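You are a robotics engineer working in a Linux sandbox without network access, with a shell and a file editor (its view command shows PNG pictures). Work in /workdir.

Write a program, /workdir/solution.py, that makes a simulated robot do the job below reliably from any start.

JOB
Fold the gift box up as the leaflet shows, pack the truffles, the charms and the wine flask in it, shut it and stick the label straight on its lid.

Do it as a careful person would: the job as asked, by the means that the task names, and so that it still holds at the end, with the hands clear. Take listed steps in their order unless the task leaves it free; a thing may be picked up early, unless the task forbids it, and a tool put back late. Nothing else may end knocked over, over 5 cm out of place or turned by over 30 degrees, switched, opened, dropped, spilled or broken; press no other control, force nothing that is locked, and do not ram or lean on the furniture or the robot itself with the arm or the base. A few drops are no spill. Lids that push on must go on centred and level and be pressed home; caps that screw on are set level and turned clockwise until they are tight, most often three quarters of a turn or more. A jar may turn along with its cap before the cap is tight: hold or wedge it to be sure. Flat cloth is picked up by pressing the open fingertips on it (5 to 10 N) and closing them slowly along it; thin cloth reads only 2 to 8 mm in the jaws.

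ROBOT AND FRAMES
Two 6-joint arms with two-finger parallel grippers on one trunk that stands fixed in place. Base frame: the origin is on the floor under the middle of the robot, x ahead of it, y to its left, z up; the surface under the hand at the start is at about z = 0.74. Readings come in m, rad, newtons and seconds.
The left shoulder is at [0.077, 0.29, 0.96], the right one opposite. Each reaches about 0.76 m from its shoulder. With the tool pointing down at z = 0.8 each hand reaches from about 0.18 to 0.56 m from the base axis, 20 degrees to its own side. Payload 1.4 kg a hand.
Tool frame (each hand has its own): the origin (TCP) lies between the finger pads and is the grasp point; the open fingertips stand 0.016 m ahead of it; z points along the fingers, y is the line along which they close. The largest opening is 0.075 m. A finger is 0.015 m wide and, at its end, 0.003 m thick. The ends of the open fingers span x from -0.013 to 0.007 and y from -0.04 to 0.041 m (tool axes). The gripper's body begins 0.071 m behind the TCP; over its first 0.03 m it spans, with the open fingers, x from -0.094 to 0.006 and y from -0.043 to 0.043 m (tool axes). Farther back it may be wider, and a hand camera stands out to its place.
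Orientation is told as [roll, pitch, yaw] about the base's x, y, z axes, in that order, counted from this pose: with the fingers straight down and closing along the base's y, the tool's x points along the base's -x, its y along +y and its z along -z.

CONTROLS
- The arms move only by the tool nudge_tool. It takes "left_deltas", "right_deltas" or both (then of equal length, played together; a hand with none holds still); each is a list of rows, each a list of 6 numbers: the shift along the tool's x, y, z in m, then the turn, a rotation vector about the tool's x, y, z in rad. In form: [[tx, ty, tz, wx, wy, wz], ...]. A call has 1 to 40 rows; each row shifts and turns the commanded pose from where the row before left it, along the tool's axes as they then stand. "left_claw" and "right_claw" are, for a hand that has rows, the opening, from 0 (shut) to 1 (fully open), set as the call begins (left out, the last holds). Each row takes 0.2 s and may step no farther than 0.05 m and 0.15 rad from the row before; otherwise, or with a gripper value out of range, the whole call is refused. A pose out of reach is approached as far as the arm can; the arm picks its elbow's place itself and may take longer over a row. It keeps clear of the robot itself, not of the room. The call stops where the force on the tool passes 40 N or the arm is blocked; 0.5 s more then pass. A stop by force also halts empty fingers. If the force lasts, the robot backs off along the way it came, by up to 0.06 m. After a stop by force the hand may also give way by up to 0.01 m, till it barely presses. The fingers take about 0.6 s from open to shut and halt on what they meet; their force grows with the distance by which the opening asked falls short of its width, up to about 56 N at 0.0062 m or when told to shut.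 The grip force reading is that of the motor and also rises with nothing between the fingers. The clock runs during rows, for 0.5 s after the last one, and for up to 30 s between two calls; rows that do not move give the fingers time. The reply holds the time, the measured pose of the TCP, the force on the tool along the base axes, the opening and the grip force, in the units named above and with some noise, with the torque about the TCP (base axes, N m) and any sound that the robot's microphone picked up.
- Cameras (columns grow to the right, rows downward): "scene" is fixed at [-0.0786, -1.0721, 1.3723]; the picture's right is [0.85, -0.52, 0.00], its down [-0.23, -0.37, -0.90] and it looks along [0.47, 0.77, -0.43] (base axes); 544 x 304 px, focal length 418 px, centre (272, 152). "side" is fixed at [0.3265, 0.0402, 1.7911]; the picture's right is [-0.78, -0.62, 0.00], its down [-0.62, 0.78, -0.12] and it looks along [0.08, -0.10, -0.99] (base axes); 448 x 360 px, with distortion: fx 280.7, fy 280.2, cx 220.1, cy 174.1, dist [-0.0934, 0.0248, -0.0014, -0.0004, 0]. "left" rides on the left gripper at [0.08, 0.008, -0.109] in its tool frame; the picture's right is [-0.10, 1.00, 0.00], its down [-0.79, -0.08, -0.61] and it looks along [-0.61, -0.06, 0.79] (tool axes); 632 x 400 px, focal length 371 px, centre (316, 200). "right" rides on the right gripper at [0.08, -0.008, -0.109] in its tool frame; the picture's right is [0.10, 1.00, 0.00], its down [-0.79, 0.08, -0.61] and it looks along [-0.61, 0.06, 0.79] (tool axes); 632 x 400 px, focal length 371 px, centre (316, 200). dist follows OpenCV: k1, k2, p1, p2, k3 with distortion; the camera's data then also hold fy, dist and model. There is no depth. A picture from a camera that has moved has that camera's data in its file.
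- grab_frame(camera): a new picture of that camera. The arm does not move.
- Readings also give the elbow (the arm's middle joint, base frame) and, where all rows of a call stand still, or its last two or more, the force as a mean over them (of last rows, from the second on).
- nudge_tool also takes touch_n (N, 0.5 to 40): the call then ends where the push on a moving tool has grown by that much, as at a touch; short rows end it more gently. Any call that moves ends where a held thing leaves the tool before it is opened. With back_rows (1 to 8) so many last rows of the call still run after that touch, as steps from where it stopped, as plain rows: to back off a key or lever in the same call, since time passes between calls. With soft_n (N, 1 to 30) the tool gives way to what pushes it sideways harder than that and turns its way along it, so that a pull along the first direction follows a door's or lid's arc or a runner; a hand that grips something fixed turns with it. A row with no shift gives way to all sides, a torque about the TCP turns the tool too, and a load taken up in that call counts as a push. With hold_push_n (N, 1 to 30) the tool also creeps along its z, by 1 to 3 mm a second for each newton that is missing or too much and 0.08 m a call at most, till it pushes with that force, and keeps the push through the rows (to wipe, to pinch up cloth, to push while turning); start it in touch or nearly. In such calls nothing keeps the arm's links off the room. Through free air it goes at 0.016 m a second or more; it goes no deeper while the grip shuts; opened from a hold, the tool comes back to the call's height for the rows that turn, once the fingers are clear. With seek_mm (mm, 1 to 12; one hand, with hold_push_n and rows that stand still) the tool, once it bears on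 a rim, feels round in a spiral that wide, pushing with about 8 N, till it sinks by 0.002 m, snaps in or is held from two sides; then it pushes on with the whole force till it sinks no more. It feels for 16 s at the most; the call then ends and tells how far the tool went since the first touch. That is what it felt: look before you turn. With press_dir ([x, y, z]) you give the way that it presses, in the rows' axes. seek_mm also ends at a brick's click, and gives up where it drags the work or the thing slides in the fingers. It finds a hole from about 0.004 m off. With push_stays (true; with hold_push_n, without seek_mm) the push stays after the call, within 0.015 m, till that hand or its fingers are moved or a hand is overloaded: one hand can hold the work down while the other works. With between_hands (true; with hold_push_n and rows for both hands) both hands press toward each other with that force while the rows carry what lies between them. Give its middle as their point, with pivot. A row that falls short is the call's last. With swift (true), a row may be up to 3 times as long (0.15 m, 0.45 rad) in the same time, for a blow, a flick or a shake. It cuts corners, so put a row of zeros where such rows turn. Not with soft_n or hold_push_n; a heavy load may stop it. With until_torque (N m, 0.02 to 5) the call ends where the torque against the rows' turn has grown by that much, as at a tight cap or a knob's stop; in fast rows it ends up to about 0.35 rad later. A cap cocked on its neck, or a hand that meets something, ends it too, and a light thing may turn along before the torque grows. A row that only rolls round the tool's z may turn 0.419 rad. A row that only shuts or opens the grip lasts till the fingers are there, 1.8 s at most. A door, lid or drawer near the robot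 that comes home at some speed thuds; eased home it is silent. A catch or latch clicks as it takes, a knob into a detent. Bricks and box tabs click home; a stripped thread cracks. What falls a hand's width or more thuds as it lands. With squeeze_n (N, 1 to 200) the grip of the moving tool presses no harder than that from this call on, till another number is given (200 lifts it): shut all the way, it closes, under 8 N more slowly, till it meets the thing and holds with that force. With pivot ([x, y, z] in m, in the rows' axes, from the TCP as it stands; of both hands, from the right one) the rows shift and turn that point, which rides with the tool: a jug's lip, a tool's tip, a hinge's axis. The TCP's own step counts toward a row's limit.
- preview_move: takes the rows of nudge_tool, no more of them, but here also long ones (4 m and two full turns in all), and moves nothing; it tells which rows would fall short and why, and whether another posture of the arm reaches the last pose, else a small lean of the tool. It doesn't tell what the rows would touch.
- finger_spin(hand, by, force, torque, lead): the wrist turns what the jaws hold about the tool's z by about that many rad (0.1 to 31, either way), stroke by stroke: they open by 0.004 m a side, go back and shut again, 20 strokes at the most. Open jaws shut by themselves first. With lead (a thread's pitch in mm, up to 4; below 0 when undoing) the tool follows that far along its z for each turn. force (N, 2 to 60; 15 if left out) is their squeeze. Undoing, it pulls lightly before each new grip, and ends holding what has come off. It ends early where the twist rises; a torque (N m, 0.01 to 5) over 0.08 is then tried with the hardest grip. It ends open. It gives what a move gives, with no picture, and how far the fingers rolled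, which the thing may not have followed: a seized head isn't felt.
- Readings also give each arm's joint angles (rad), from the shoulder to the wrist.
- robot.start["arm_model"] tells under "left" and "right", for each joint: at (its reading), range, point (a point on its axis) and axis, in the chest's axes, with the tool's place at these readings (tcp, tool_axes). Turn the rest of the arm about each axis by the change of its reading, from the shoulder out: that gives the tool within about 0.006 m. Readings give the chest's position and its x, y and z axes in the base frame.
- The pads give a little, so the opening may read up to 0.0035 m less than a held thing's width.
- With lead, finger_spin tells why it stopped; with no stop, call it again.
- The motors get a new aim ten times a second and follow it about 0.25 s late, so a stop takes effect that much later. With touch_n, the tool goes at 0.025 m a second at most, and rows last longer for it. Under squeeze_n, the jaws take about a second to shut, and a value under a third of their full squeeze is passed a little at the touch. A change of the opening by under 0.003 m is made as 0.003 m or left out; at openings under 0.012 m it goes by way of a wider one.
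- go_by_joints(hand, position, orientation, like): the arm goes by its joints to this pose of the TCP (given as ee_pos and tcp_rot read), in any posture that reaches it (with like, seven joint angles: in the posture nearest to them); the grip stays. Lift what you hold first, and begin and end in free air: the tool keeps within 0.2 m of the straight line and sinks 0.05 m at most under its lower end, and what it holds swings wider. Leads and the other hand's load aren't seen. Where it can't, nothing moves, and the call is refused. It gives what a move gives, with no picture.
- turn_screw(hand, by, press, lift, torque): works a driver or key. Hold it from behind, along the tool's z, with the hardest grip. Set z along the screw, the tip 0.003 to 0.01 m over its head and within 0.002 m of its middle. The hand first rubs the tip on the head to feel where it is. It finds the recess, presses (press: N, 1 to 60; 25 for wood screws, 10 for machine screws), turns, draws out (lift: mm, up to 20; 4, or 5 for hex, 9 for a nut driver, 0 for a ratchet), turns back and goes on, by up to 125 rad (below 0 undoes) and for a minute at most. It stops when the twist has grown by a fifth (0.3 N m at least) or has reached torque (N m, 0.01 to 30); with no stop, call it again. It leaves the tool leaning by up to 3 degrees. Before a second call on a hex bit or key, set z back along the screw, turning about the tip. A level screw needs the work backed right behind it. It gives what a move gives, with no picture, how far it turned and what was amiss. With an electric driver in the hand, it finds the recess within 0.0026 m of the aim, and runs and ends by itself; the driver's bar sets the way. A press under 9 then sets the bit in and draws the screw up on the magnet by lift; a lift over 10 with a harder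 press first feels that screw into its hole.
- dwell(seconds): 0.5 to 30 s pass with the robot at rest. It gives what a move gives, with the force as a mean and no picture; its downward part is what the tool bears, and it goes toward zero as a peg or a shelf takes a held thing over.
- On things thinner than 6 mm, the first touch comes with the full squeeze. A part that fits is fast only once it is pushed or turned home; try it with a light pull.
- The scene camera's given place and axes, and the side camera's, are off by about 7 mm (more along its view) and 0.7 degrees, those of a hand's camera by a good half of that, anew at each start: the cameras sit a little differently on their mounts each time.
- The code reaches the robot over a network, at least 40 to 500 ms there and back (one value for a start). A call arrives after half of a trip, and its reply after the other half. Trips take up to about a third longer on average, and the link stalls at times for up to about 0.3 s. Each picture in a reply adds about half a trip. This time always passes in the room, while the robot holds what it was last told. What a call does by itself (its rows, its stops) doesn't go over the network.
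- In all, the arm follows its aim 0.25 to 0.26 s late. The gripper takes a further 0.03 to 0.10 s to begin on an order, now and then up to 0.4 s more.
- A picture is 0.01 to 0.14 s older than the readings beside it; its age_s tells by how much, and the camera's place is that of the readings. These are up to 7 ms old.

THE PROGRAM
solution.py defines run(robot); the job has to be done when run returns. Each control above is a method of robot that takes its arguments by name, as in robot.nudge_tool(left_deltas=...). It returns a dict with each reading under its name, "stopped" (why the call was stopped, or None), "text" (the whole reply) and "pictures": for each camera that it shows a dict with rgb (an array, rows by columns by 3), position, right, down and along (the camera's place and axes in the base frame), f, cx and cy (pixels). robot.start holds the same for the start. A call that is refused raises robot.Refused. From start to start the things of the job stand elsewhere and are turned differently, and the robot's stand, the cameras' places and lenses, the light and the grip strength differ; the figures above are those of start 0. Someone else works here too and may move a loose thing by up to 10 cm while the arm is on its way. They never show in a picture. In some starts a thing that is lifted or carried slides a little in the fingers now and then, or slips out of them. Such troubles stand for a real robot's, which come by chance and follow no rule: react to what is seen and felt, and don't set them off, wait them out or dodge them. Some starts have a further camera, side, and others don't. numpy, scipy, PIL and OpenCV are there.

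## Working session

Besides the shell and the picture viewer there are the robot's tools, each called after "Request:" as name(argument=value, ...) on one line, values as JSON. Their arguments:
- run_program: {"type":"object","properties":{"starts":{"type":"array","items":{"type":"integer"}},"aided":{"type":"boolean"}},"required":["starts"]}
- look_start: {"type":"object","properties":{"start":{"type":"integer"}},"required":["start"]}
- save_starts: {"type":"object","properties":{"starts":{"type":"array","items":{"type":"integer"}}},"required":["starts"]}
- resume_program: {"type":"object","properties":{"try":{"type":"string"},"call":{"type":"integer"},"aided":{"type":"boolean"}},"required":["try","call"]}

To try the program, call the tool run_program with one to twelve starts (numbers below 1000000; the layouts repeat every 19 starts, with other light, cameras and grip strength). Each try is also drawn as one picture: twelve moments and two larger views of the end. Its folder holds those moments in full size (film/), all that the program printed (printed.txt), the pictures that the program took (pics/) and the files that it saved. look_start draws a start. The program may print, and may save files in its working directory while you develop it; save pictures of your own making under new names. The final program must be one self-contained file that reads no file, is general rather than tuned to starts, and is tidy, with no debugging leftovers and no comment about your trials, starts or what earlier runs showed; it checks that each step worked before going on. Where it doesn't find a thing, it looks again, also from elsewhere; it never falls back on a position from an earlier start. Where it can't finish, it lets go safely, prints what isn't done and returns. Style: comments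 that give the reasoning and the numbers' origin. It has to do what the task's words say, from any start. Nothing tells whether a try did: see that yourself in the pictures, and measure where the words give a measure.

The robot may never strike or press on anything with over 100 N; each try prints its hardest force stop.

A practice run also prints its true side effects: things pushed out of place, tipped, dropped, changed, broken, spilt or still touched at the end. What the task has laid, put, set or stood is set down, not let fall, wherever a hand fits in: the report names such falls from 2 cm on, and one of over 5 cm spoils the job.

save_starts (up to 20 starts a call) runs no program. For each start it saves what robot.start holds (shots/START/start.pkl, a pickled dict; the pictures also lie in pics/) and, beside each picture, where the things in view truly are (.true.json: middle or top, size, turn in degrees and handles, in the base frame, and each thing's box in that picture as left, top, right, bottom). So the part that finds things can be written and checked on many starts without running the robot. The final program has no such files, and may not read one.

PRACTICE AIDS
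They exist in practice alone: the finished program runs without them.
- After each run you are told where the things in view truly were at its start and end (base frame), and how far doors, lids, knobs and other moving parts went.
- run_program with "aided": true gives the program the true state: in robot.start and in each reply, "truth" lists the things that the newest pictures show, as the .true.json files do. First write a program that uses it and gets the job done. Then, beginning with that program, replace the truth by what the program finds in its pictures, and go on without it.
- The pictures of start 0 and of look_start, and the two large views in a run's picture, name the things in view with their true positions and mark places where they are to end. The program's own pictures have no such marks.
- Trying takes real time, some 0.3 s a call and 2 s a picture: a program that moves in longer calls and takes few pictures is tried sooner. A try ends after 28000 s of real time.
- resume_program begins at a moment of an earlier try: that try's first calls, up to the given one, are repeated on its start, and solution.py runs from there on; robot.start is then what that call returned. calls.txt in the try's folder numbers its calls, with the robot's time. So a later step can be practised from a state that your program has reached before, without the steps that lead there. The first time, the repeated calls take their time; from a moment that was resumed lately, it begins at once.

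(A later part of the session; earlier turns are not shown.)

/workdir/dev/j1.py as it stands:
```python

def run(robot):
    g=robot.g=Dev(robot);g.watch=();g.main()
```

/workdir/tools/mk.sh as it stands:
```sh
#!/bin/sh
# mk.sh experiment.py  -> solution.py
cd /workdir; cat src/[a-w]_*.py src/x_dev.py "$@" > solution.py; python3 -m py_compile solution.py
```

```bash
cd /workdir && cat src/e_fold.py
```

```text
# ---------------------------------------------------------------- folding floor and walls

# The creases are stiff, and spring back by half of their turn or by some 60 degrees,
# whichever is less. So each is bent well past its place, with the box held against it.

def on_panel(name, angles, X, Y, gap=0.0):
    """A point of the flat blank, `gap` outside the folded panel, and the panel's inward normal."""
    T = panel_poses(angles)[name]
    return apply(T, (X, Y, -gap)), T[:3, 2]


def front_grip(s, out=30, Y=62, z=35, tilt=0):
    """The jaws on the front wall; the wrist leans `out` to leave room for the other arm."""
    R = expm([0, np.radians(tilt), 0]) @ attitude(-90 * s, 0, out * s)
    return Way(R, (-56.5 + z * sind(tilt), Y * s, z * cosd(tilt)), step=15)


def wall_grip(s, out=0):
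    """The jaws deep on a rolled side wall; the wrist leans away from the upright lid."""
    return Way(attitude(0, -13, out * s), (-25, 90 * s, 10), step=15)


def lid_grip(back):
    """The right jaws on the lid's far corner, from the side; they can't lean back with it."""
    T = panel_poses({"back": back, "lid": 2})["lid"]
    R = expm([0, np.radians(min(88 - back, 8)), 0]) @ attitude(90, 0, -52)
    return Way(R, apply(T, (222, -62, 1.3)), step=15)


LOOSE = {"back": 9, "lid": 4}           # how far they stray, till the side walls hold them


class Folder(Worker):
    """Folds the blank into an open box."""

    def attempt(self, what, side, step, *arguments, tries=3):
        """Runs a step, which checks its own result, till it has worked.

        In between, the hand on `side` looks where the box has got to, unless that is None.
        """
        holding = set(self.holds)
        for k in range(tries):
            self.retries = k
            try:
                return step(*arguments)
            except Trouble as trouble:
                why = trouble
            for s in NAME:
                if s in holding and s in self.holds:
                    self.hold(s, 8)
                else:
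                    self.withdraw(s)
            if side:
                self.look(side, LOOSE)
        raise Trouble("%s: %s" % (what, why))

    def check(self, side, crease, expected, least, creases=None, spot=NEAR):
        """Looks whether a crease has stayed bent."""
        self.box.angles[crease] = expected
        views = self.look(side, {crease: 7, **(creases or {})}, spot)
        self.box.measure(views, crease, np.arange(-100, 31, 5))
        if self.box.angles[crease] < least:
            raise Trouble("the crease has not stayed bent")

    # ------------------------------------------------------------ holding the box

    def take(self, side, way, approach, opening, push):
        def grip():
            self.go(side, approach + [way], opening)
            self.go(side, [way.but(rest=3)], 0)
            if not self.pinches(side):
                raise Trouble("the jaws have missed it")

        self.attempt("taking hold of the box", side, grip)
        self.holds[side] = self.box.frame, way
        self.hold(side, push)

    def hold(self, side, push):
        """Presses the held box on the table, where friction keeps it in place."""
        self.go(side, [self.holds[side][1].but(force=(0, 0, -push), rest=1)])

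    def take_front(self, side, way, push):
        self.take(side, way, [way.but((-5, 15 * side, 35), 65, step=40), way.but(back=50)], 28, push)

    def take_wall(self, side, push, above=0):
        way = wall_grip(side).but((0, 0, above))
        self.take(side, way, [way.but(back=85, step=40, rest=2)], 34, push)

    def let_go(self, side):
        way = self.holds[side][1]
        self.hold(side, 0)
        back = (95 - way.p[2]) / -way.R[2, 2] if way.p[2] < 95 else 90
        self.go(side, [way.but(rest=2), way.but(back=back)], 27)
        del self.holds[side]

    def carry(self, side, preferred, work, push):
        """Slides the held box to a place that suits `work`, near `preferred` = (x, y, yaw)."""
        place, (frame, way) = self.find_place(preferred, work), self.holds[side]
        beside = (0, -150 * side, 0)
        if np.linalg.norm(apply(place, beside) - apply(self.box.frame, beside)) > 30:
            self.park(-side)
        for ahead in (0, 10, 20):       # the shelf may bar the hand sooner than was thought
            self.box.frame, last = pose(None, (ahead, 0, 0)) @ place, self.box.frame
            frame = self.box.frame @ inv(last) @ frame
            self.holds[side] = frame, way
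            with contextlib.suppress(Trouble):
                return self.go(side, [way.but((0, 0, 2)), way.but(force=(0, 0, -push), rest=2)])
        raise Trouble("the box can't be moved to where it is needed")

    # ------------------------------------------------------------ the front and back walls

    def make_room(self, s):
        """Pushes the blank away from the robot, if the shelf bars hand s from its front edge.

        Gives whether it had to.
        """

        def barred(frame, spare):
            # The hand's hulls are 16 mm too generous on this side.
            way = Way(attitude(-90 * s, -17), (-134, 48 * s, 0), (0, -20 * s, 16))
            return self.arm[s].shortfall([way], frame, 0, 40) > 16 - spare

        start, yaw = self.box.frame, yaw_of(self.box.frame)
        if not barred(start, 3):
            return False
        # Askew, the blank is shorter from front to back.
        for turned, spare in itertools.product(yaw - s * np.arange(0, 30, 3), (15, 8)):
            goals = [planar(start[0, 3] + dx, start[1, 3], turned) for dx in range(0, 160, 4)]
            goal = next((goal for goal in goals if not barred(goal, spare)), start)
            if apply(goal, self.box.outline["tuck"])[:, 0].max() < self.room[1]:
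                break
        # A fingertip in each of two opposite corners between ear and flap steers it fully.

        def corner(h, gap, z, squeeze=0.0, step=40):
            inward = np.array([h * s, -h, 0])
            R = attitude(-90 * h - yaw, lean) if h == s else attitude(-90 * h, 4)
            return Way(R, (-61.5 * h * s, 147 * h, z) - gap * inward,
                       force=squeeze * inward - (0, 0, 2.5 * (z == 0)), step=step)

        # The nearer hand turns its flat side to the shelf, and leans off it.
        for lean in (4, 8, 12, 16):
            if self.arm[s].reaches([corner(s, 14, 0)], start):
                break
        self.both({h: [corner(h, 14, 110), corner(h, 14, 20)] for h in NAME}, {h: 0 for h in NAME})
        for h in NAME:
            self.touch(h, corner(h, 0, 0).R, corner(h, 14, 0).p[:2], force=7)
        paths = {h: [corner(h, 14, 0).within(start), corner(h, 0, 0, 3, 5).within(start)] for h in NAME}
        for t in np.linspace(0, 1, 7)[1:]:
            frame = planar(*((1 - t) * start + t * goal)[:2, 3], (1 - t) * yaw + t * yaw_of(goal))
            for h in NAME:
                paths[h].append(corner(h, 0, 0, 3, 8).within(frame))
        self.both(paths, frame=BASE)
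        self.box.frame = goal
        self.both({h: [corner(h, 0, 0, 3).but(rest=3), corner(h, 6, 1, step=5),
                       corner(h, 10, 15, step=7), corner(h, 14, 110)] for h in NAME})
        return True

    def lift_front(self):
        """Raises the front wall off the table and takes it in the jaws; gives that hand.

        Nothing fits under the flat card. So one hand pins the floor while a fingertip of the
        other bears on the wall's cut edge and lifts it by friction, till it slips off near
        30 degrees. The wall then stays high enough for the fingertip to get under it.
        """
        for k in range(3):
            s = LEFT if yaw_of(self.box.frame) < 0 else RIGHT
            self.park(-s)
            self.look(s, {"front": 5}, (-60, 150, 110, -90))
            if k:       # the last push fell short, so the leaflet may be in the way
                self.room[1] = apply(self.box.frame, self.box.outline["tuck"])[:, 0].max()
            if not self.make_room(s):
                break
        lean, pad, Y = attitude(50 * s, 11, -37 * s), (0, -20 * s, 16), 48 * s

        def pin(push, against=0.0):
            return Way(lean, (-3, 12 * s, 1.5), lowest(lean), (-against, 0, -push))

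        def beside(tilt, X, z, force=(0, 0, 0), step=40):
            return Way(attitude(-90 * s, -tilt), (X, Y, z), pad, force, step)

        def lifting(angle, tilt, push, up=0.0, under=0.0):
            X = -56.5 - 71 * cosd(angle) + under * np.tan(np.radians(tilt))
            return beside(tilt, X, 71 * sind(angle) - under, (push, 0, up))

        self.both({-s: [pin(0).but((3, -82 * s, 120)), pin(0).but((0, 0, 18))],
                   s: [beside(4, -136, 100).but((0, 40 * s, 0)), beside(4, -136, 20)]}, {-s: 0, s: 40})
        self.touch(-s, lean, pin(0).p[:2], 1.5, lowest(lean))
        self.bear(-s, pin(21))
        self.touch(s, attitude(-90 * s, -4), (-135, Y), 0, pad, 7)
        self.go(s, [beside(4, -135, 0, (0, 0, -4)), beside(4, -125, 0, (3, 0, -4), 4).but(rest=1)])
        # The crease takes up to 4.5 N at the edge, and the friction there is 0.5: hence 9 N.
        self.both({s: [beside(4, -127.5, 0, (push, 0, -3)) for push in (4.5, 6, 7.5, 9)],
                   -s: [pin(21, against) for against in (2.3, 3.5, 4.7, 5.9)]})
        self.go(s, [lifting(angle, 4 + angle / 3, 9, min(angle / 4, 2)) for angle in range(3, 28, 3)])
        # The hand comes down well clear of the edge, and more upright, for the shelf is close behind.
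        self.both({s: [lifting(27, 15, 4), lifting(24, 15, 0, 0, -3), beside(12, -138, 25, step=10),
                       beside(12, -138, 4, step=7)], -s: [pin(17, 3), pin(17)]})
        self.touch(s, attitude(-90 * s, -12), (-137, Y), 0, pad, 6)
        self.go(s, [beside(12, -137, 2), beside(17, -130, 2, step=4)])
        self.both({s: [lifting(4, 17, push, 0, 4) for push in (1, 3, 5, 6)],
                   -s: [pin(17, against) for against in (1, 2, 3, 4)]})
        self.go(s, [lifting(angle, 17, 6, 2, 4) for angle in (8, 12, 17, 22, 27)])
        self.both({s: [lifting(angle, 18, push, 1, under) for angle, push, under in
                       ((33, 5.5, 4), (40, 5, 5), (47, 4, 8), (54, 3.5, 13), (62, 3, 22))],
                   -s: [pin(17, against) for against in (4, 3, 3, 2, 2)]})
        way = front_grip(s, tilt=-18)
        self.both({s: [way.but(step=8, rest=1)], -s: [pin(12)]}, {s: 20})
        self.go(s, [way.but(rest=3)], 0)
        self.go(-s, [pin(0), pin(0).but((13, -82 * s, 100))])
        if not self.pinches(s):
            raise Trouble("the jaws have missed it")
        # The wall's edge may have caught on the finger, short of the intended grip.
        caught = apply(inv(self.box.frame) @ self.arm[s].true(), TIP) - way.p
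        self.holds[s] = self.box.frame @ pose(None, caught * (caught[2] > 3)), way
        self.hold(s, 0)
        self.check(-s, "front", 72, 50)
        return s, caught[2] > 3

    def flip(self):
        """Creases the back wall, which is too stiff to lift by friction with the lid on it.

        The left hand pins it, and the right swings the floor up and over it by the front wall.
        """
        lean = attitude(-90, 20, 40)
        pin = Way(lean, (112, 82, 1.5), lowest(lean))
        aside = [pin.but((38, 58, 70)), Way(attitude(-45, -10, 20), (130, 270, 190), pin.point)]

        def swung(angle, inward=0.0, onward=0.0, high=0.0, tilt=8):
            radial = np.array([-cosd(angle), 0, sind(angle)])
            force = onward * np.array([sind(angle), 0, cosd(angle)]) - inward * radial
            way = front_grip(RIGHT, tilt=min(angle / 3 - 5, tilt))
            return way.but((113, 0, high) + 113 * radial, force=force, step=12)

        self.go(LEFT, [pin.but((5, 48, 90)), pin.but((0, 0, 14))], 0)
        self.touch(LEFT, lean, pin.p[:2], 1.5, pin.point)
        self.bear(LEFT, pin.but(force=(0, 0, -19)))
        # The two creases take 5 N at the front wall. The inward force keeps the hinge on the table,
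        # but it would jam the floor short of upright.
        self.go(RIGHT, [swung(angle, np.interp(angle, (0, 50, 80), (0, 7, 4)), min(3 + angle / 16, 7.5))
                        for angle in range(6, 97, 6)])
        for onward in (7.5, 10, 12.5, 15):
            self.go(RIGHT, [swung(98, 4, onward).but(rest=3)])
            past = apply(inv(self.frame(RIGHT)) @ self.arm[RIGHT].true(), TIP)[0] - swung(90).p[0]
            if past > 15:
                break
        # From here on the floor presses the crease on the table, and the pin is in its way.
        over = [swung(angle, 12 - (angle - 110) / 6, 6 - (angle - 110) / 30)
                for angle in np.linspace(max(105, 90 + past / 2), 143, 8)]
        self.go(RIGHT, over[:1])
        self.go(LEFT, aside)
        self.go(RIGHT, over[1:])
        self.wait(5)
        # Left to itself, the hinge would now slide along behind the hand. So the lid is pinned
        # while the floor is drawn back past upright.
        self.go(RIGHT, [swung(130, high=3), swung(112, high=6, tilt=0), swung(95, high=6, tilt=-8)])
        pin = pin.but((55, -7, 0))
        self.go(LEFT, [pin.but((15, 70, 70)), pin.but((0, 0, 14), step=20),
                       pin.but(force=(0, 0, -14), step=4, rest=1)])
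        self.go(RIGHT, [swung(angle, 0, -4.5, 5, -4).but(rest=3 * (angle == 68))
                        for angle in (86, 77, 68)])
        self.both({LEFT: [pin.but((0, 0, 4)), pin.but((15, 70, 70)), aside[1]],
                   RIGHT: [swung(64, high=1, tilt=0)]})
        self.go(RIGHT, [swung(angle) for angle in range(50, -1, -10)])
        self.hold(RIGHT, 10)
        self.box.angles["lid"] = 3
        self.check(LEFT, "back", 62, 45, LOOSE)

    def overfold_front(self, top):
        """Bends the front wall right over, to `top` degrees.

        Twisting it, the right hand soon meets the back wall. So it opens wide, and the left goes
        on with a finger laid across the wall's edge: pressed straight down, the box stays put.
        """

        def across(angle, push=0.0, above=0.0, step=5):
            edge = on_panel("front", {"front": angle}, -127.5, 80, 0)[0]
            return Way(attitude(-90, -52), edge + (0, 0, above), (0, -5.5, 2), (0, 0, -push), step)

        twist = [front_grip(RIGHT, 30 + tilt / 6, tilt=tilt).but(force=(0, 0, -6))
                 for tilt in (0, 12, 24, 34)]
        self.go(RIGHT, twist)
        self.go(LEFT, [across(124, 0, 60, 40).but((0, 70, 0)), across(124, 0, 35, 25),
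                       across(124, 0, 8, 12), across(124, 6)], 0)
        self.both({RIGHT: [twist[-1].but(force=(0, 0, 0), rest=3)], LEFT: [across(127, 8)]},
                  {RIGHT: OPENING})
        with contextlib.suppress(Trouble):      # the trunk may bar the wrist from the last bit
            self.go(LEFT, [across(134, 8), across(141, 9), across(top, 11).but(rest=2)])
        self.wait(3)
        self.go(LEFT, [across(138, 6), across(124, 4)])
        self.go(RIGHT, [twist[-1].but(rest=4)], 0)
        self.go(LEFT, [across(124, 0, 8), across(124, 0, 35, 15),
                       across(124, 0, 60, 30).but((0, 70, 0))])
        self.go(RIGHT, twist[::-1])

    def set_front(self):
        """Creases the front wall so that it stays upright by itself."""
        grip, ears = front_grip(RIGHT), [("front ear", s) for s in NAME]
        for top in (148, 152, 156):
            self.overfold_front(top)
            self.go(RIGHT, [grip.but(rest=3)], 36)
            # The side flaps have bent the ears back a little.
            self.box.angles.update(dict.fromkeys(ears, -7), front=84)
            self.look(LEFT, {**LOOSE, "front": 6, **dict.fromkeys(ears, 6)})
            rest, self.box.angles["front"] = self.box.angles["front"], 90
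            self.go(RIGHT, [grip.but(rest=3)], 0)
            self.hold(RIGHT, 8)
            if rest > 81:
                return
        raise Trouble("the front wall springs back too far")

    def take_lid(self):
        """The right hand changes over to the lid, and so holds the back wall upright.

        If that leant back, its ear's corner would keep the side wall from closing.
        """
        self.take_front(LEFT, front_grip(LEFT, 28, 54, 46, -2), 8)     # high, over the folded ear
        self.let_go(RIGHT)
        self.look(RIGHT, LOOSE)
        leaning = lid_grip(self.box.angles["back"] + self.box.angles["lid"] / 2)
        approach = [leaning.but((-60, 0, 0), 95, step=40), leaning.but(back=90, step=30), leaning]
        self.take(RIGHT, lid_grip(86), approach, 70, 9)
        self.let_go(LEFT)
        self.box.angles.update(back=86, lid=2, front=88)
        self.look(LEFT, {"back": 4, "lid": 4, "front": 3, ("outer", LEFT): 4})
        frame, way = self.holds[RIGHT]
        # The grip is 165 mm above the hinge, so some 2.5 mm make a degree.
        self.holds[RIGHT] = frame, way.but((2.5 * np.clip(self.box.angles["back"] - 86, -5, 5), 0, 0))
        self.hold(RIGHT, 10)

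    # ------------------------------------------------------------ the ears

    def fold_back_ear(self, s, top):
        """Pushes the ear round from behind."""
        ear, rest = ("back ear", s), self.box.angles["back"]
        lever = 38 - 4 * self.retries       # the finger may have slipped off its end

        def at(wall, angle, yaw, lean_x, lean_y, push=0.0, gap=4):
            angles = {"back": wall if s == LEFT else min(wall, rest + 4), ear: angle}
            p, normal = on_panel(ear, angles, 83, (90 + lever) * s, gap)
            R = attitude(yaw * s, lean_x, lean_y * s)
            return Way(R, p, force=push * 38 / lever * normal, step=5)

        # The hand lies low, so that its body passes under the lid's wing.
        behind = at(rest, 0, 10, 0, 55, gap=17)
        self.go(s, [behind.but((-10, 80 * s, 70), step=40), behind.but((0, 30 * s, 16), step=20),
                    behind], 0)
        # Till the left side wall holds it, the push draws the back wall up as well.
        self.go(s, [at(rest + 10, 0, 10, 0, 56, 1), at(90, 0, 12, -3, 57, 2),
                    at(90, 30, 25, -12, 54, 3), at(90, 60, 42, -21, 47, 2), at(90, 90, 55, -26, 40, 2),
                    at(88, 115, 60, -28, 38, 2), at(84, top, 60, -29, 37, 2)])
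        self.wait(3)
        clear = at(90, 85, 55, -26, 40, gap=12)
        self.go(s, [at(88, 110, 60, -28, 38), clear, clear.but((-10, 70 * s, 70), step=20)])
        self.check(s, ear, top - 62, 55, LOOSE)

    def fold_front_ear(self, s):
        ear = "front ear", s

        def at(angle, yaw, lean_x, lean_y, push=0.0, gap=4):
            angles = {"front": min(self.box.angles["front"] + 3, 90), ear: angle}
            p, normal = on_panel(ear, angles, -98.5, 126 * s, gap)
            return Way(attitude(yaw * s, lean_x, lean_y * s), p, force=push * normal, step=5)

        before = at(-20, -70, -10, 25, gap=15)      # the side flap may have bent it back that far
        self.go(s, [before.but((0, 50 * s, 90), step=40), before.but(step=15)], 0)
        self.go(s, [at(0, -70, -10, 25, 2), at(22, -65, -12, 25, 3), at(45, -60, -14, 25, 3),
                    at(68, -55, -12, 27, 2), at(90, -50, -10, 30, 2), at(115, -50, -8, 33, 2),
                    at(144, -50, -8, 38, 2)])
        self.wait(3)
        clear = at(85, -50, -10, 30, gap=12)
        self.go(s, [at(110, -50, -8, 33), clear, clear.but((0, 50 * s, 80), step=20)])
        self.check(s, ear, 80, 55, LOOSE)

    # ------------------------------------------------------------ the side walls

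    def raise_flap(self, s):
        """The holding hand tips the box, so that the other can fork the flap and crease it."""
        grip = self.holds[-s][1]
        lift = (1, 0, 16) if s == LEFT else (0, 0, 1)

        def fork(Y, z, lean=48, force=(0, 0, 0), step=12):
            return Way(attitude(0, 0, lean * s), (-15, Y * s, z), (0, 32.5 * s, 16), force, step)

        def at(angle, radius, lean, push=0.0):
            return fork(93.4 + radius * cosd(angle) + 1.5 * sind(angle),
                        1.5 + radius * sind(angle) - 1.5 * cosd(angle), lean,
                        (0, -s * push * sind(angle), push * cosd(angle)))

        self.both({-s: [grip.but(lift).within(about((0, -93 * s, 0), (4.8 * s, 0, 0)))],
                   s: [fork(255, 90, step=40)]}, {s: 65})
        self.go(s, [fork(254, 12, step=25), fork(220, 11, step=8)])
        self.both({-s: [grip.but((0, 0, 2)), grip.but(force=(0, 0, -10))],
                   s: [at(7, 125, 48), at(12, 122, 48, 0.5)]})
        # The fork moves in toward the crease: pushed at its end, the flap would bend at the next one.
        self.go(s, [at(20, 112, 48, 1), at(30, 102, 48, 2), at(45, 97, 45, 2), at(60, 95, 38, 2),
                    at(78, 95, 30, 2)])
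        self.wait(3)
        self.go(s, [at(55, 97, 40), at(35, 105, 48), at(25, 135, 48), at(22, 165, 48), at(45, 200, 40)])
        self.box.angles.update({("top", s): 4, ("inner", s): 3})
        self.check(s, ("outer", s), 26, 14, {**LOOSE, ("top", s): 7}, FAR)

    def roll_wall(self, s):
        """Stands the outer wall up, and turns the inner wall over it into the box."""
        angles = self.box.angles
        end = on_panel(("inner", s), angles, 0, 240 * s)[0]
        under = min(22, np.degrees(np.arctan2(end[2], abs(end[1]) - 93.4)) - 8)

        def stick(angle, radius, lean, push=0.0):
            normal = np.array([0, -s * sind(angle), cosd(angle)])
            p = (-36, s * (93.4 + radius * cosd(angle)), 1.5 + radius * sind(angle))
            return Way(attitude(0, -10, lean * s), p - 5 * normal, force=push * normal, step=12)

        def over(angle, radius, lean, push=3.0):
            normal = np.array([0, -s * sind(angle), cosd(angle)])
            p = (-34, s * (90 + radius * cosd(angle)), 72 + radius * sind(angle))
            return Way(attitude(0, -11, lean * s), p - 3 * normal, (0, -39 * s, 16), push * normal, 10)

        # The shut fingers go under the flap's free end, and raise it like a stick.
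        self.go(s, [stick(45, 200, 40).but(step=40), stick(under - 2, 170, 40),
                    stick(under, 128, 40)], 0)
        self.go(s, [stick(45, 126, 40, 1), stick(60, 124, 36, 1.5), stick(75, 122, 28, 1.5),
                    stick(90, 120, 22, 2), over(100, 50, 20, 0).but((0, 2 * s, 0))])
        # Opened, the inner finger goes on with the flap while the outer one stays outside the box.
        self.go(s, [over(100, 50, 20, 0).but(rest=2)], OPENING)
        self.go(s, [over(110, 45, 20), over(130, 42, 18), over(150, 42, 15), over(170, 42, 12),
                    over(190, 48, 8), over(210, 54, 4)])

    def pinch_wall(self, s):
        """Presses the two layers together, which also grips the ears between them."""
        grip = wall_grip(s).but((0, 0, 28))
        for width, out in ((55, 5), (40, 3), (25, 1)):      # leaning out, it clears the other arm
            self.go(s, [wall_grip(s, out).but((0, s * (5 - width / 2), 28), rest=1)], width)
        self.go(s, [grip.but((0, -2 * s, 0), rest=3)], 0)
        self.holds[s] = self.box.frame, grip
        for name in ("outer", "top", "inner", "front ear", "back ear"):
            self.box.angles[name, s] = 90
        self.hold(s, 6)

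    def lock_wall(self, s):
        """Slides down the pinched wall, which draws the tabs into the floor till they click."""
        (frame, high), grip, clicks = self.holds[s], wall_grip(s), self.clicks
        z = high.p[2]
        for k in range(3):
            if k or self.arm[s].width > 10.5:   # two layers and an ear read 9 mm
                # The tabs have stuck on the floor short of their slots. A low pinch shifts them.
                with contextlib.suppress(Trouble):      # the other wrist may bar the last bit
                    self.go(s, [wall_grip(s, 3).but((0, -3 * s, z - 10), rest=2),
                                wall_grip(s, 4).but((0, -7 * s, 0), step=8)], 36)
                self.go(s, [wall_grip(s, 1).but((0, -2 * s, 0), rest=5)], 0, squeeze_n=200)
                self.go(s, [grip.but(rest=2), high.but(step=10)], 20)
            # The pads slide under twice their squeeze. Aimed just past them, the hand pushes
            # with 30 N at most.
            squeeze, z = 16, high.p[2]
            self.go(s, [high.but(rest=4)], 0, squeeze_n=squeeze)
            while self.clicks == clicks and z > 16 and squeeze > 6:
                with contextlib.suppress(Trouble):      # a stop by force: the pads have stuck
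                    lower = grip.but((0, 0, z - 14), force=(0, 0, -20), step=3, rest=2)
                    self.go(s, [lower], 0, squeeze_n=squeeze)
                before, z = z, apply(inv(frame) @ self.arm[s].true(), TIP)[2]
                squeeze -= 2 if z > before - 1.5 else 0
            self.go(s, [grip.but((0, 0, z - 10))])
            if self.clicks > clicks:
                break
        else:
            raise Trouble("the %s wall's tabs don't click home" % NAME[s])
        self.go(s, [grip.but((0, 0, z - 10), rest=2), grip.but(step=10)], 22, squeeze_n=200)
        self.go(s, [grip.but(rest=3)], 0)
        self.holds[s] = frame, grip

    def seat_wall(self, s):
        """Presses the wall's top down on the ears, which sets the front and back walls square."""
        # Laid across it, the finger bears on the top's inner edge.
        across = Way(attitude(-15 * s, 0, 50 * s), (-36, 85 * s, 75), (0, 5.5 * s, 2), step=4)
        self.go(s, [across.but((-10, 10 * s, 35), step=30), across.but((0, 0, 6), step=12)], 0)
        self.go(s, [across.but((0, 0, -3), force=(0, 0, -18), rest=3)])
        self.go(s, [across.but((0, 0, 6)), across.but((-10, 10 * s, 35), step=15)])

    # ------------------------------------------------------------ in the leaflet's order

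    def raise_walls(self):
        s, caught = self.attempt("raising the front wall", None, self.lift_front, tries=4)

        def work(job):
            job.holds[s] = job.holds[s][0], front_grip(s)
            job.hold(s, 6)
            job.box.angles["front"] = 90
            job.look(-s, {"front": 3})
            # The right hand is to hold the wall, and exactly.
            for taker in [RIGHT] if s == LEFT else [LEFT, RIGHT] if caught else []:
                job.take_front(taker, front_grip(taker), 6)
                job.let_go(-taker)
                job.look(-taker, {"front": 3})
            job.attempt("raising the back wall", LEFT, job.flip)
            job.set_front()

        self.holds[s] = self.holds[s][0], front_grip(s, tilt=-4)
        self.carry(s, (333, -20, 0), work, 0)
        work(self)

    def fold_left_ears(self):
        def work(job):
            job.look(LEFT, LOOSE)
            job.attempt("folding an ear", LEFT, job.fold_back_ear, LEFT, 138)
            job.attempt("folding an ear", LEFT, job.fold_front_ear, LEFT)
            job.attempt("raising the left wall", LEFT, job.raise_flap, LEFT)

        self.carry(RIGHT, (330, -10, 0), work, 8)
        work(self)

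    def fold_left_side(self):
        def work(job):
            job.look(LEFT, LOOSE)
            job.take_lid()
            job.roll_wall(LEFT)
            job.pinch_wall(LEFT)
            job.lock_wall(LEFT)
            job.let_go(RIGHT)
            job.box.angles.update(back=84, front=87, lid=0)

        self.carry(RIGHT, (330, 0, 0), work, 8)
        work(self)

    def fold_right_side(self):
        def work(job):
            job.look(RIGHT, {"front": 3, "back": 3, "lid": 4})
            job.attempt("folding an ear", RIGHT, job.fold_back_ear, RIGHT, 146)
            job.attempt("folding an ear", RIGHT, job.fold_front_ear, RIGHT)
            job.attempt("raising the right wall", RIGHT, job.raise_flap, RIGHT)
            job.roll_wall(RIGHT)
            job.pinch_wall(RIGHT)
            job.lock_wall(RIGHT)
            for s in NAME:
                job.hold(-s, 8)
                job.let_go(s)
                job.seat_wall(s)
                if s == LEFT:
                    job.take_wall(s, 8)
            job.box.angles.update(front=89, back=89, lid=0)

        self.carry(LEFT, (330, 50, 0), work, 8)
        work(self)
        self.park(RIGHT)
```

```bash
cd /workdir && tools/mk.sh dev/j1.py && timeout 300 python3 tools/fake.py 2 2>&1 | tail -5; df -h /workdir | tail -1
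```

```text
2 t=783 331,-9,6 332,-11,-1 330,-1,0 332,115,1 359,1,27 343,6,10  
     
/dev/vda        252G   11G   71G  13% /
```

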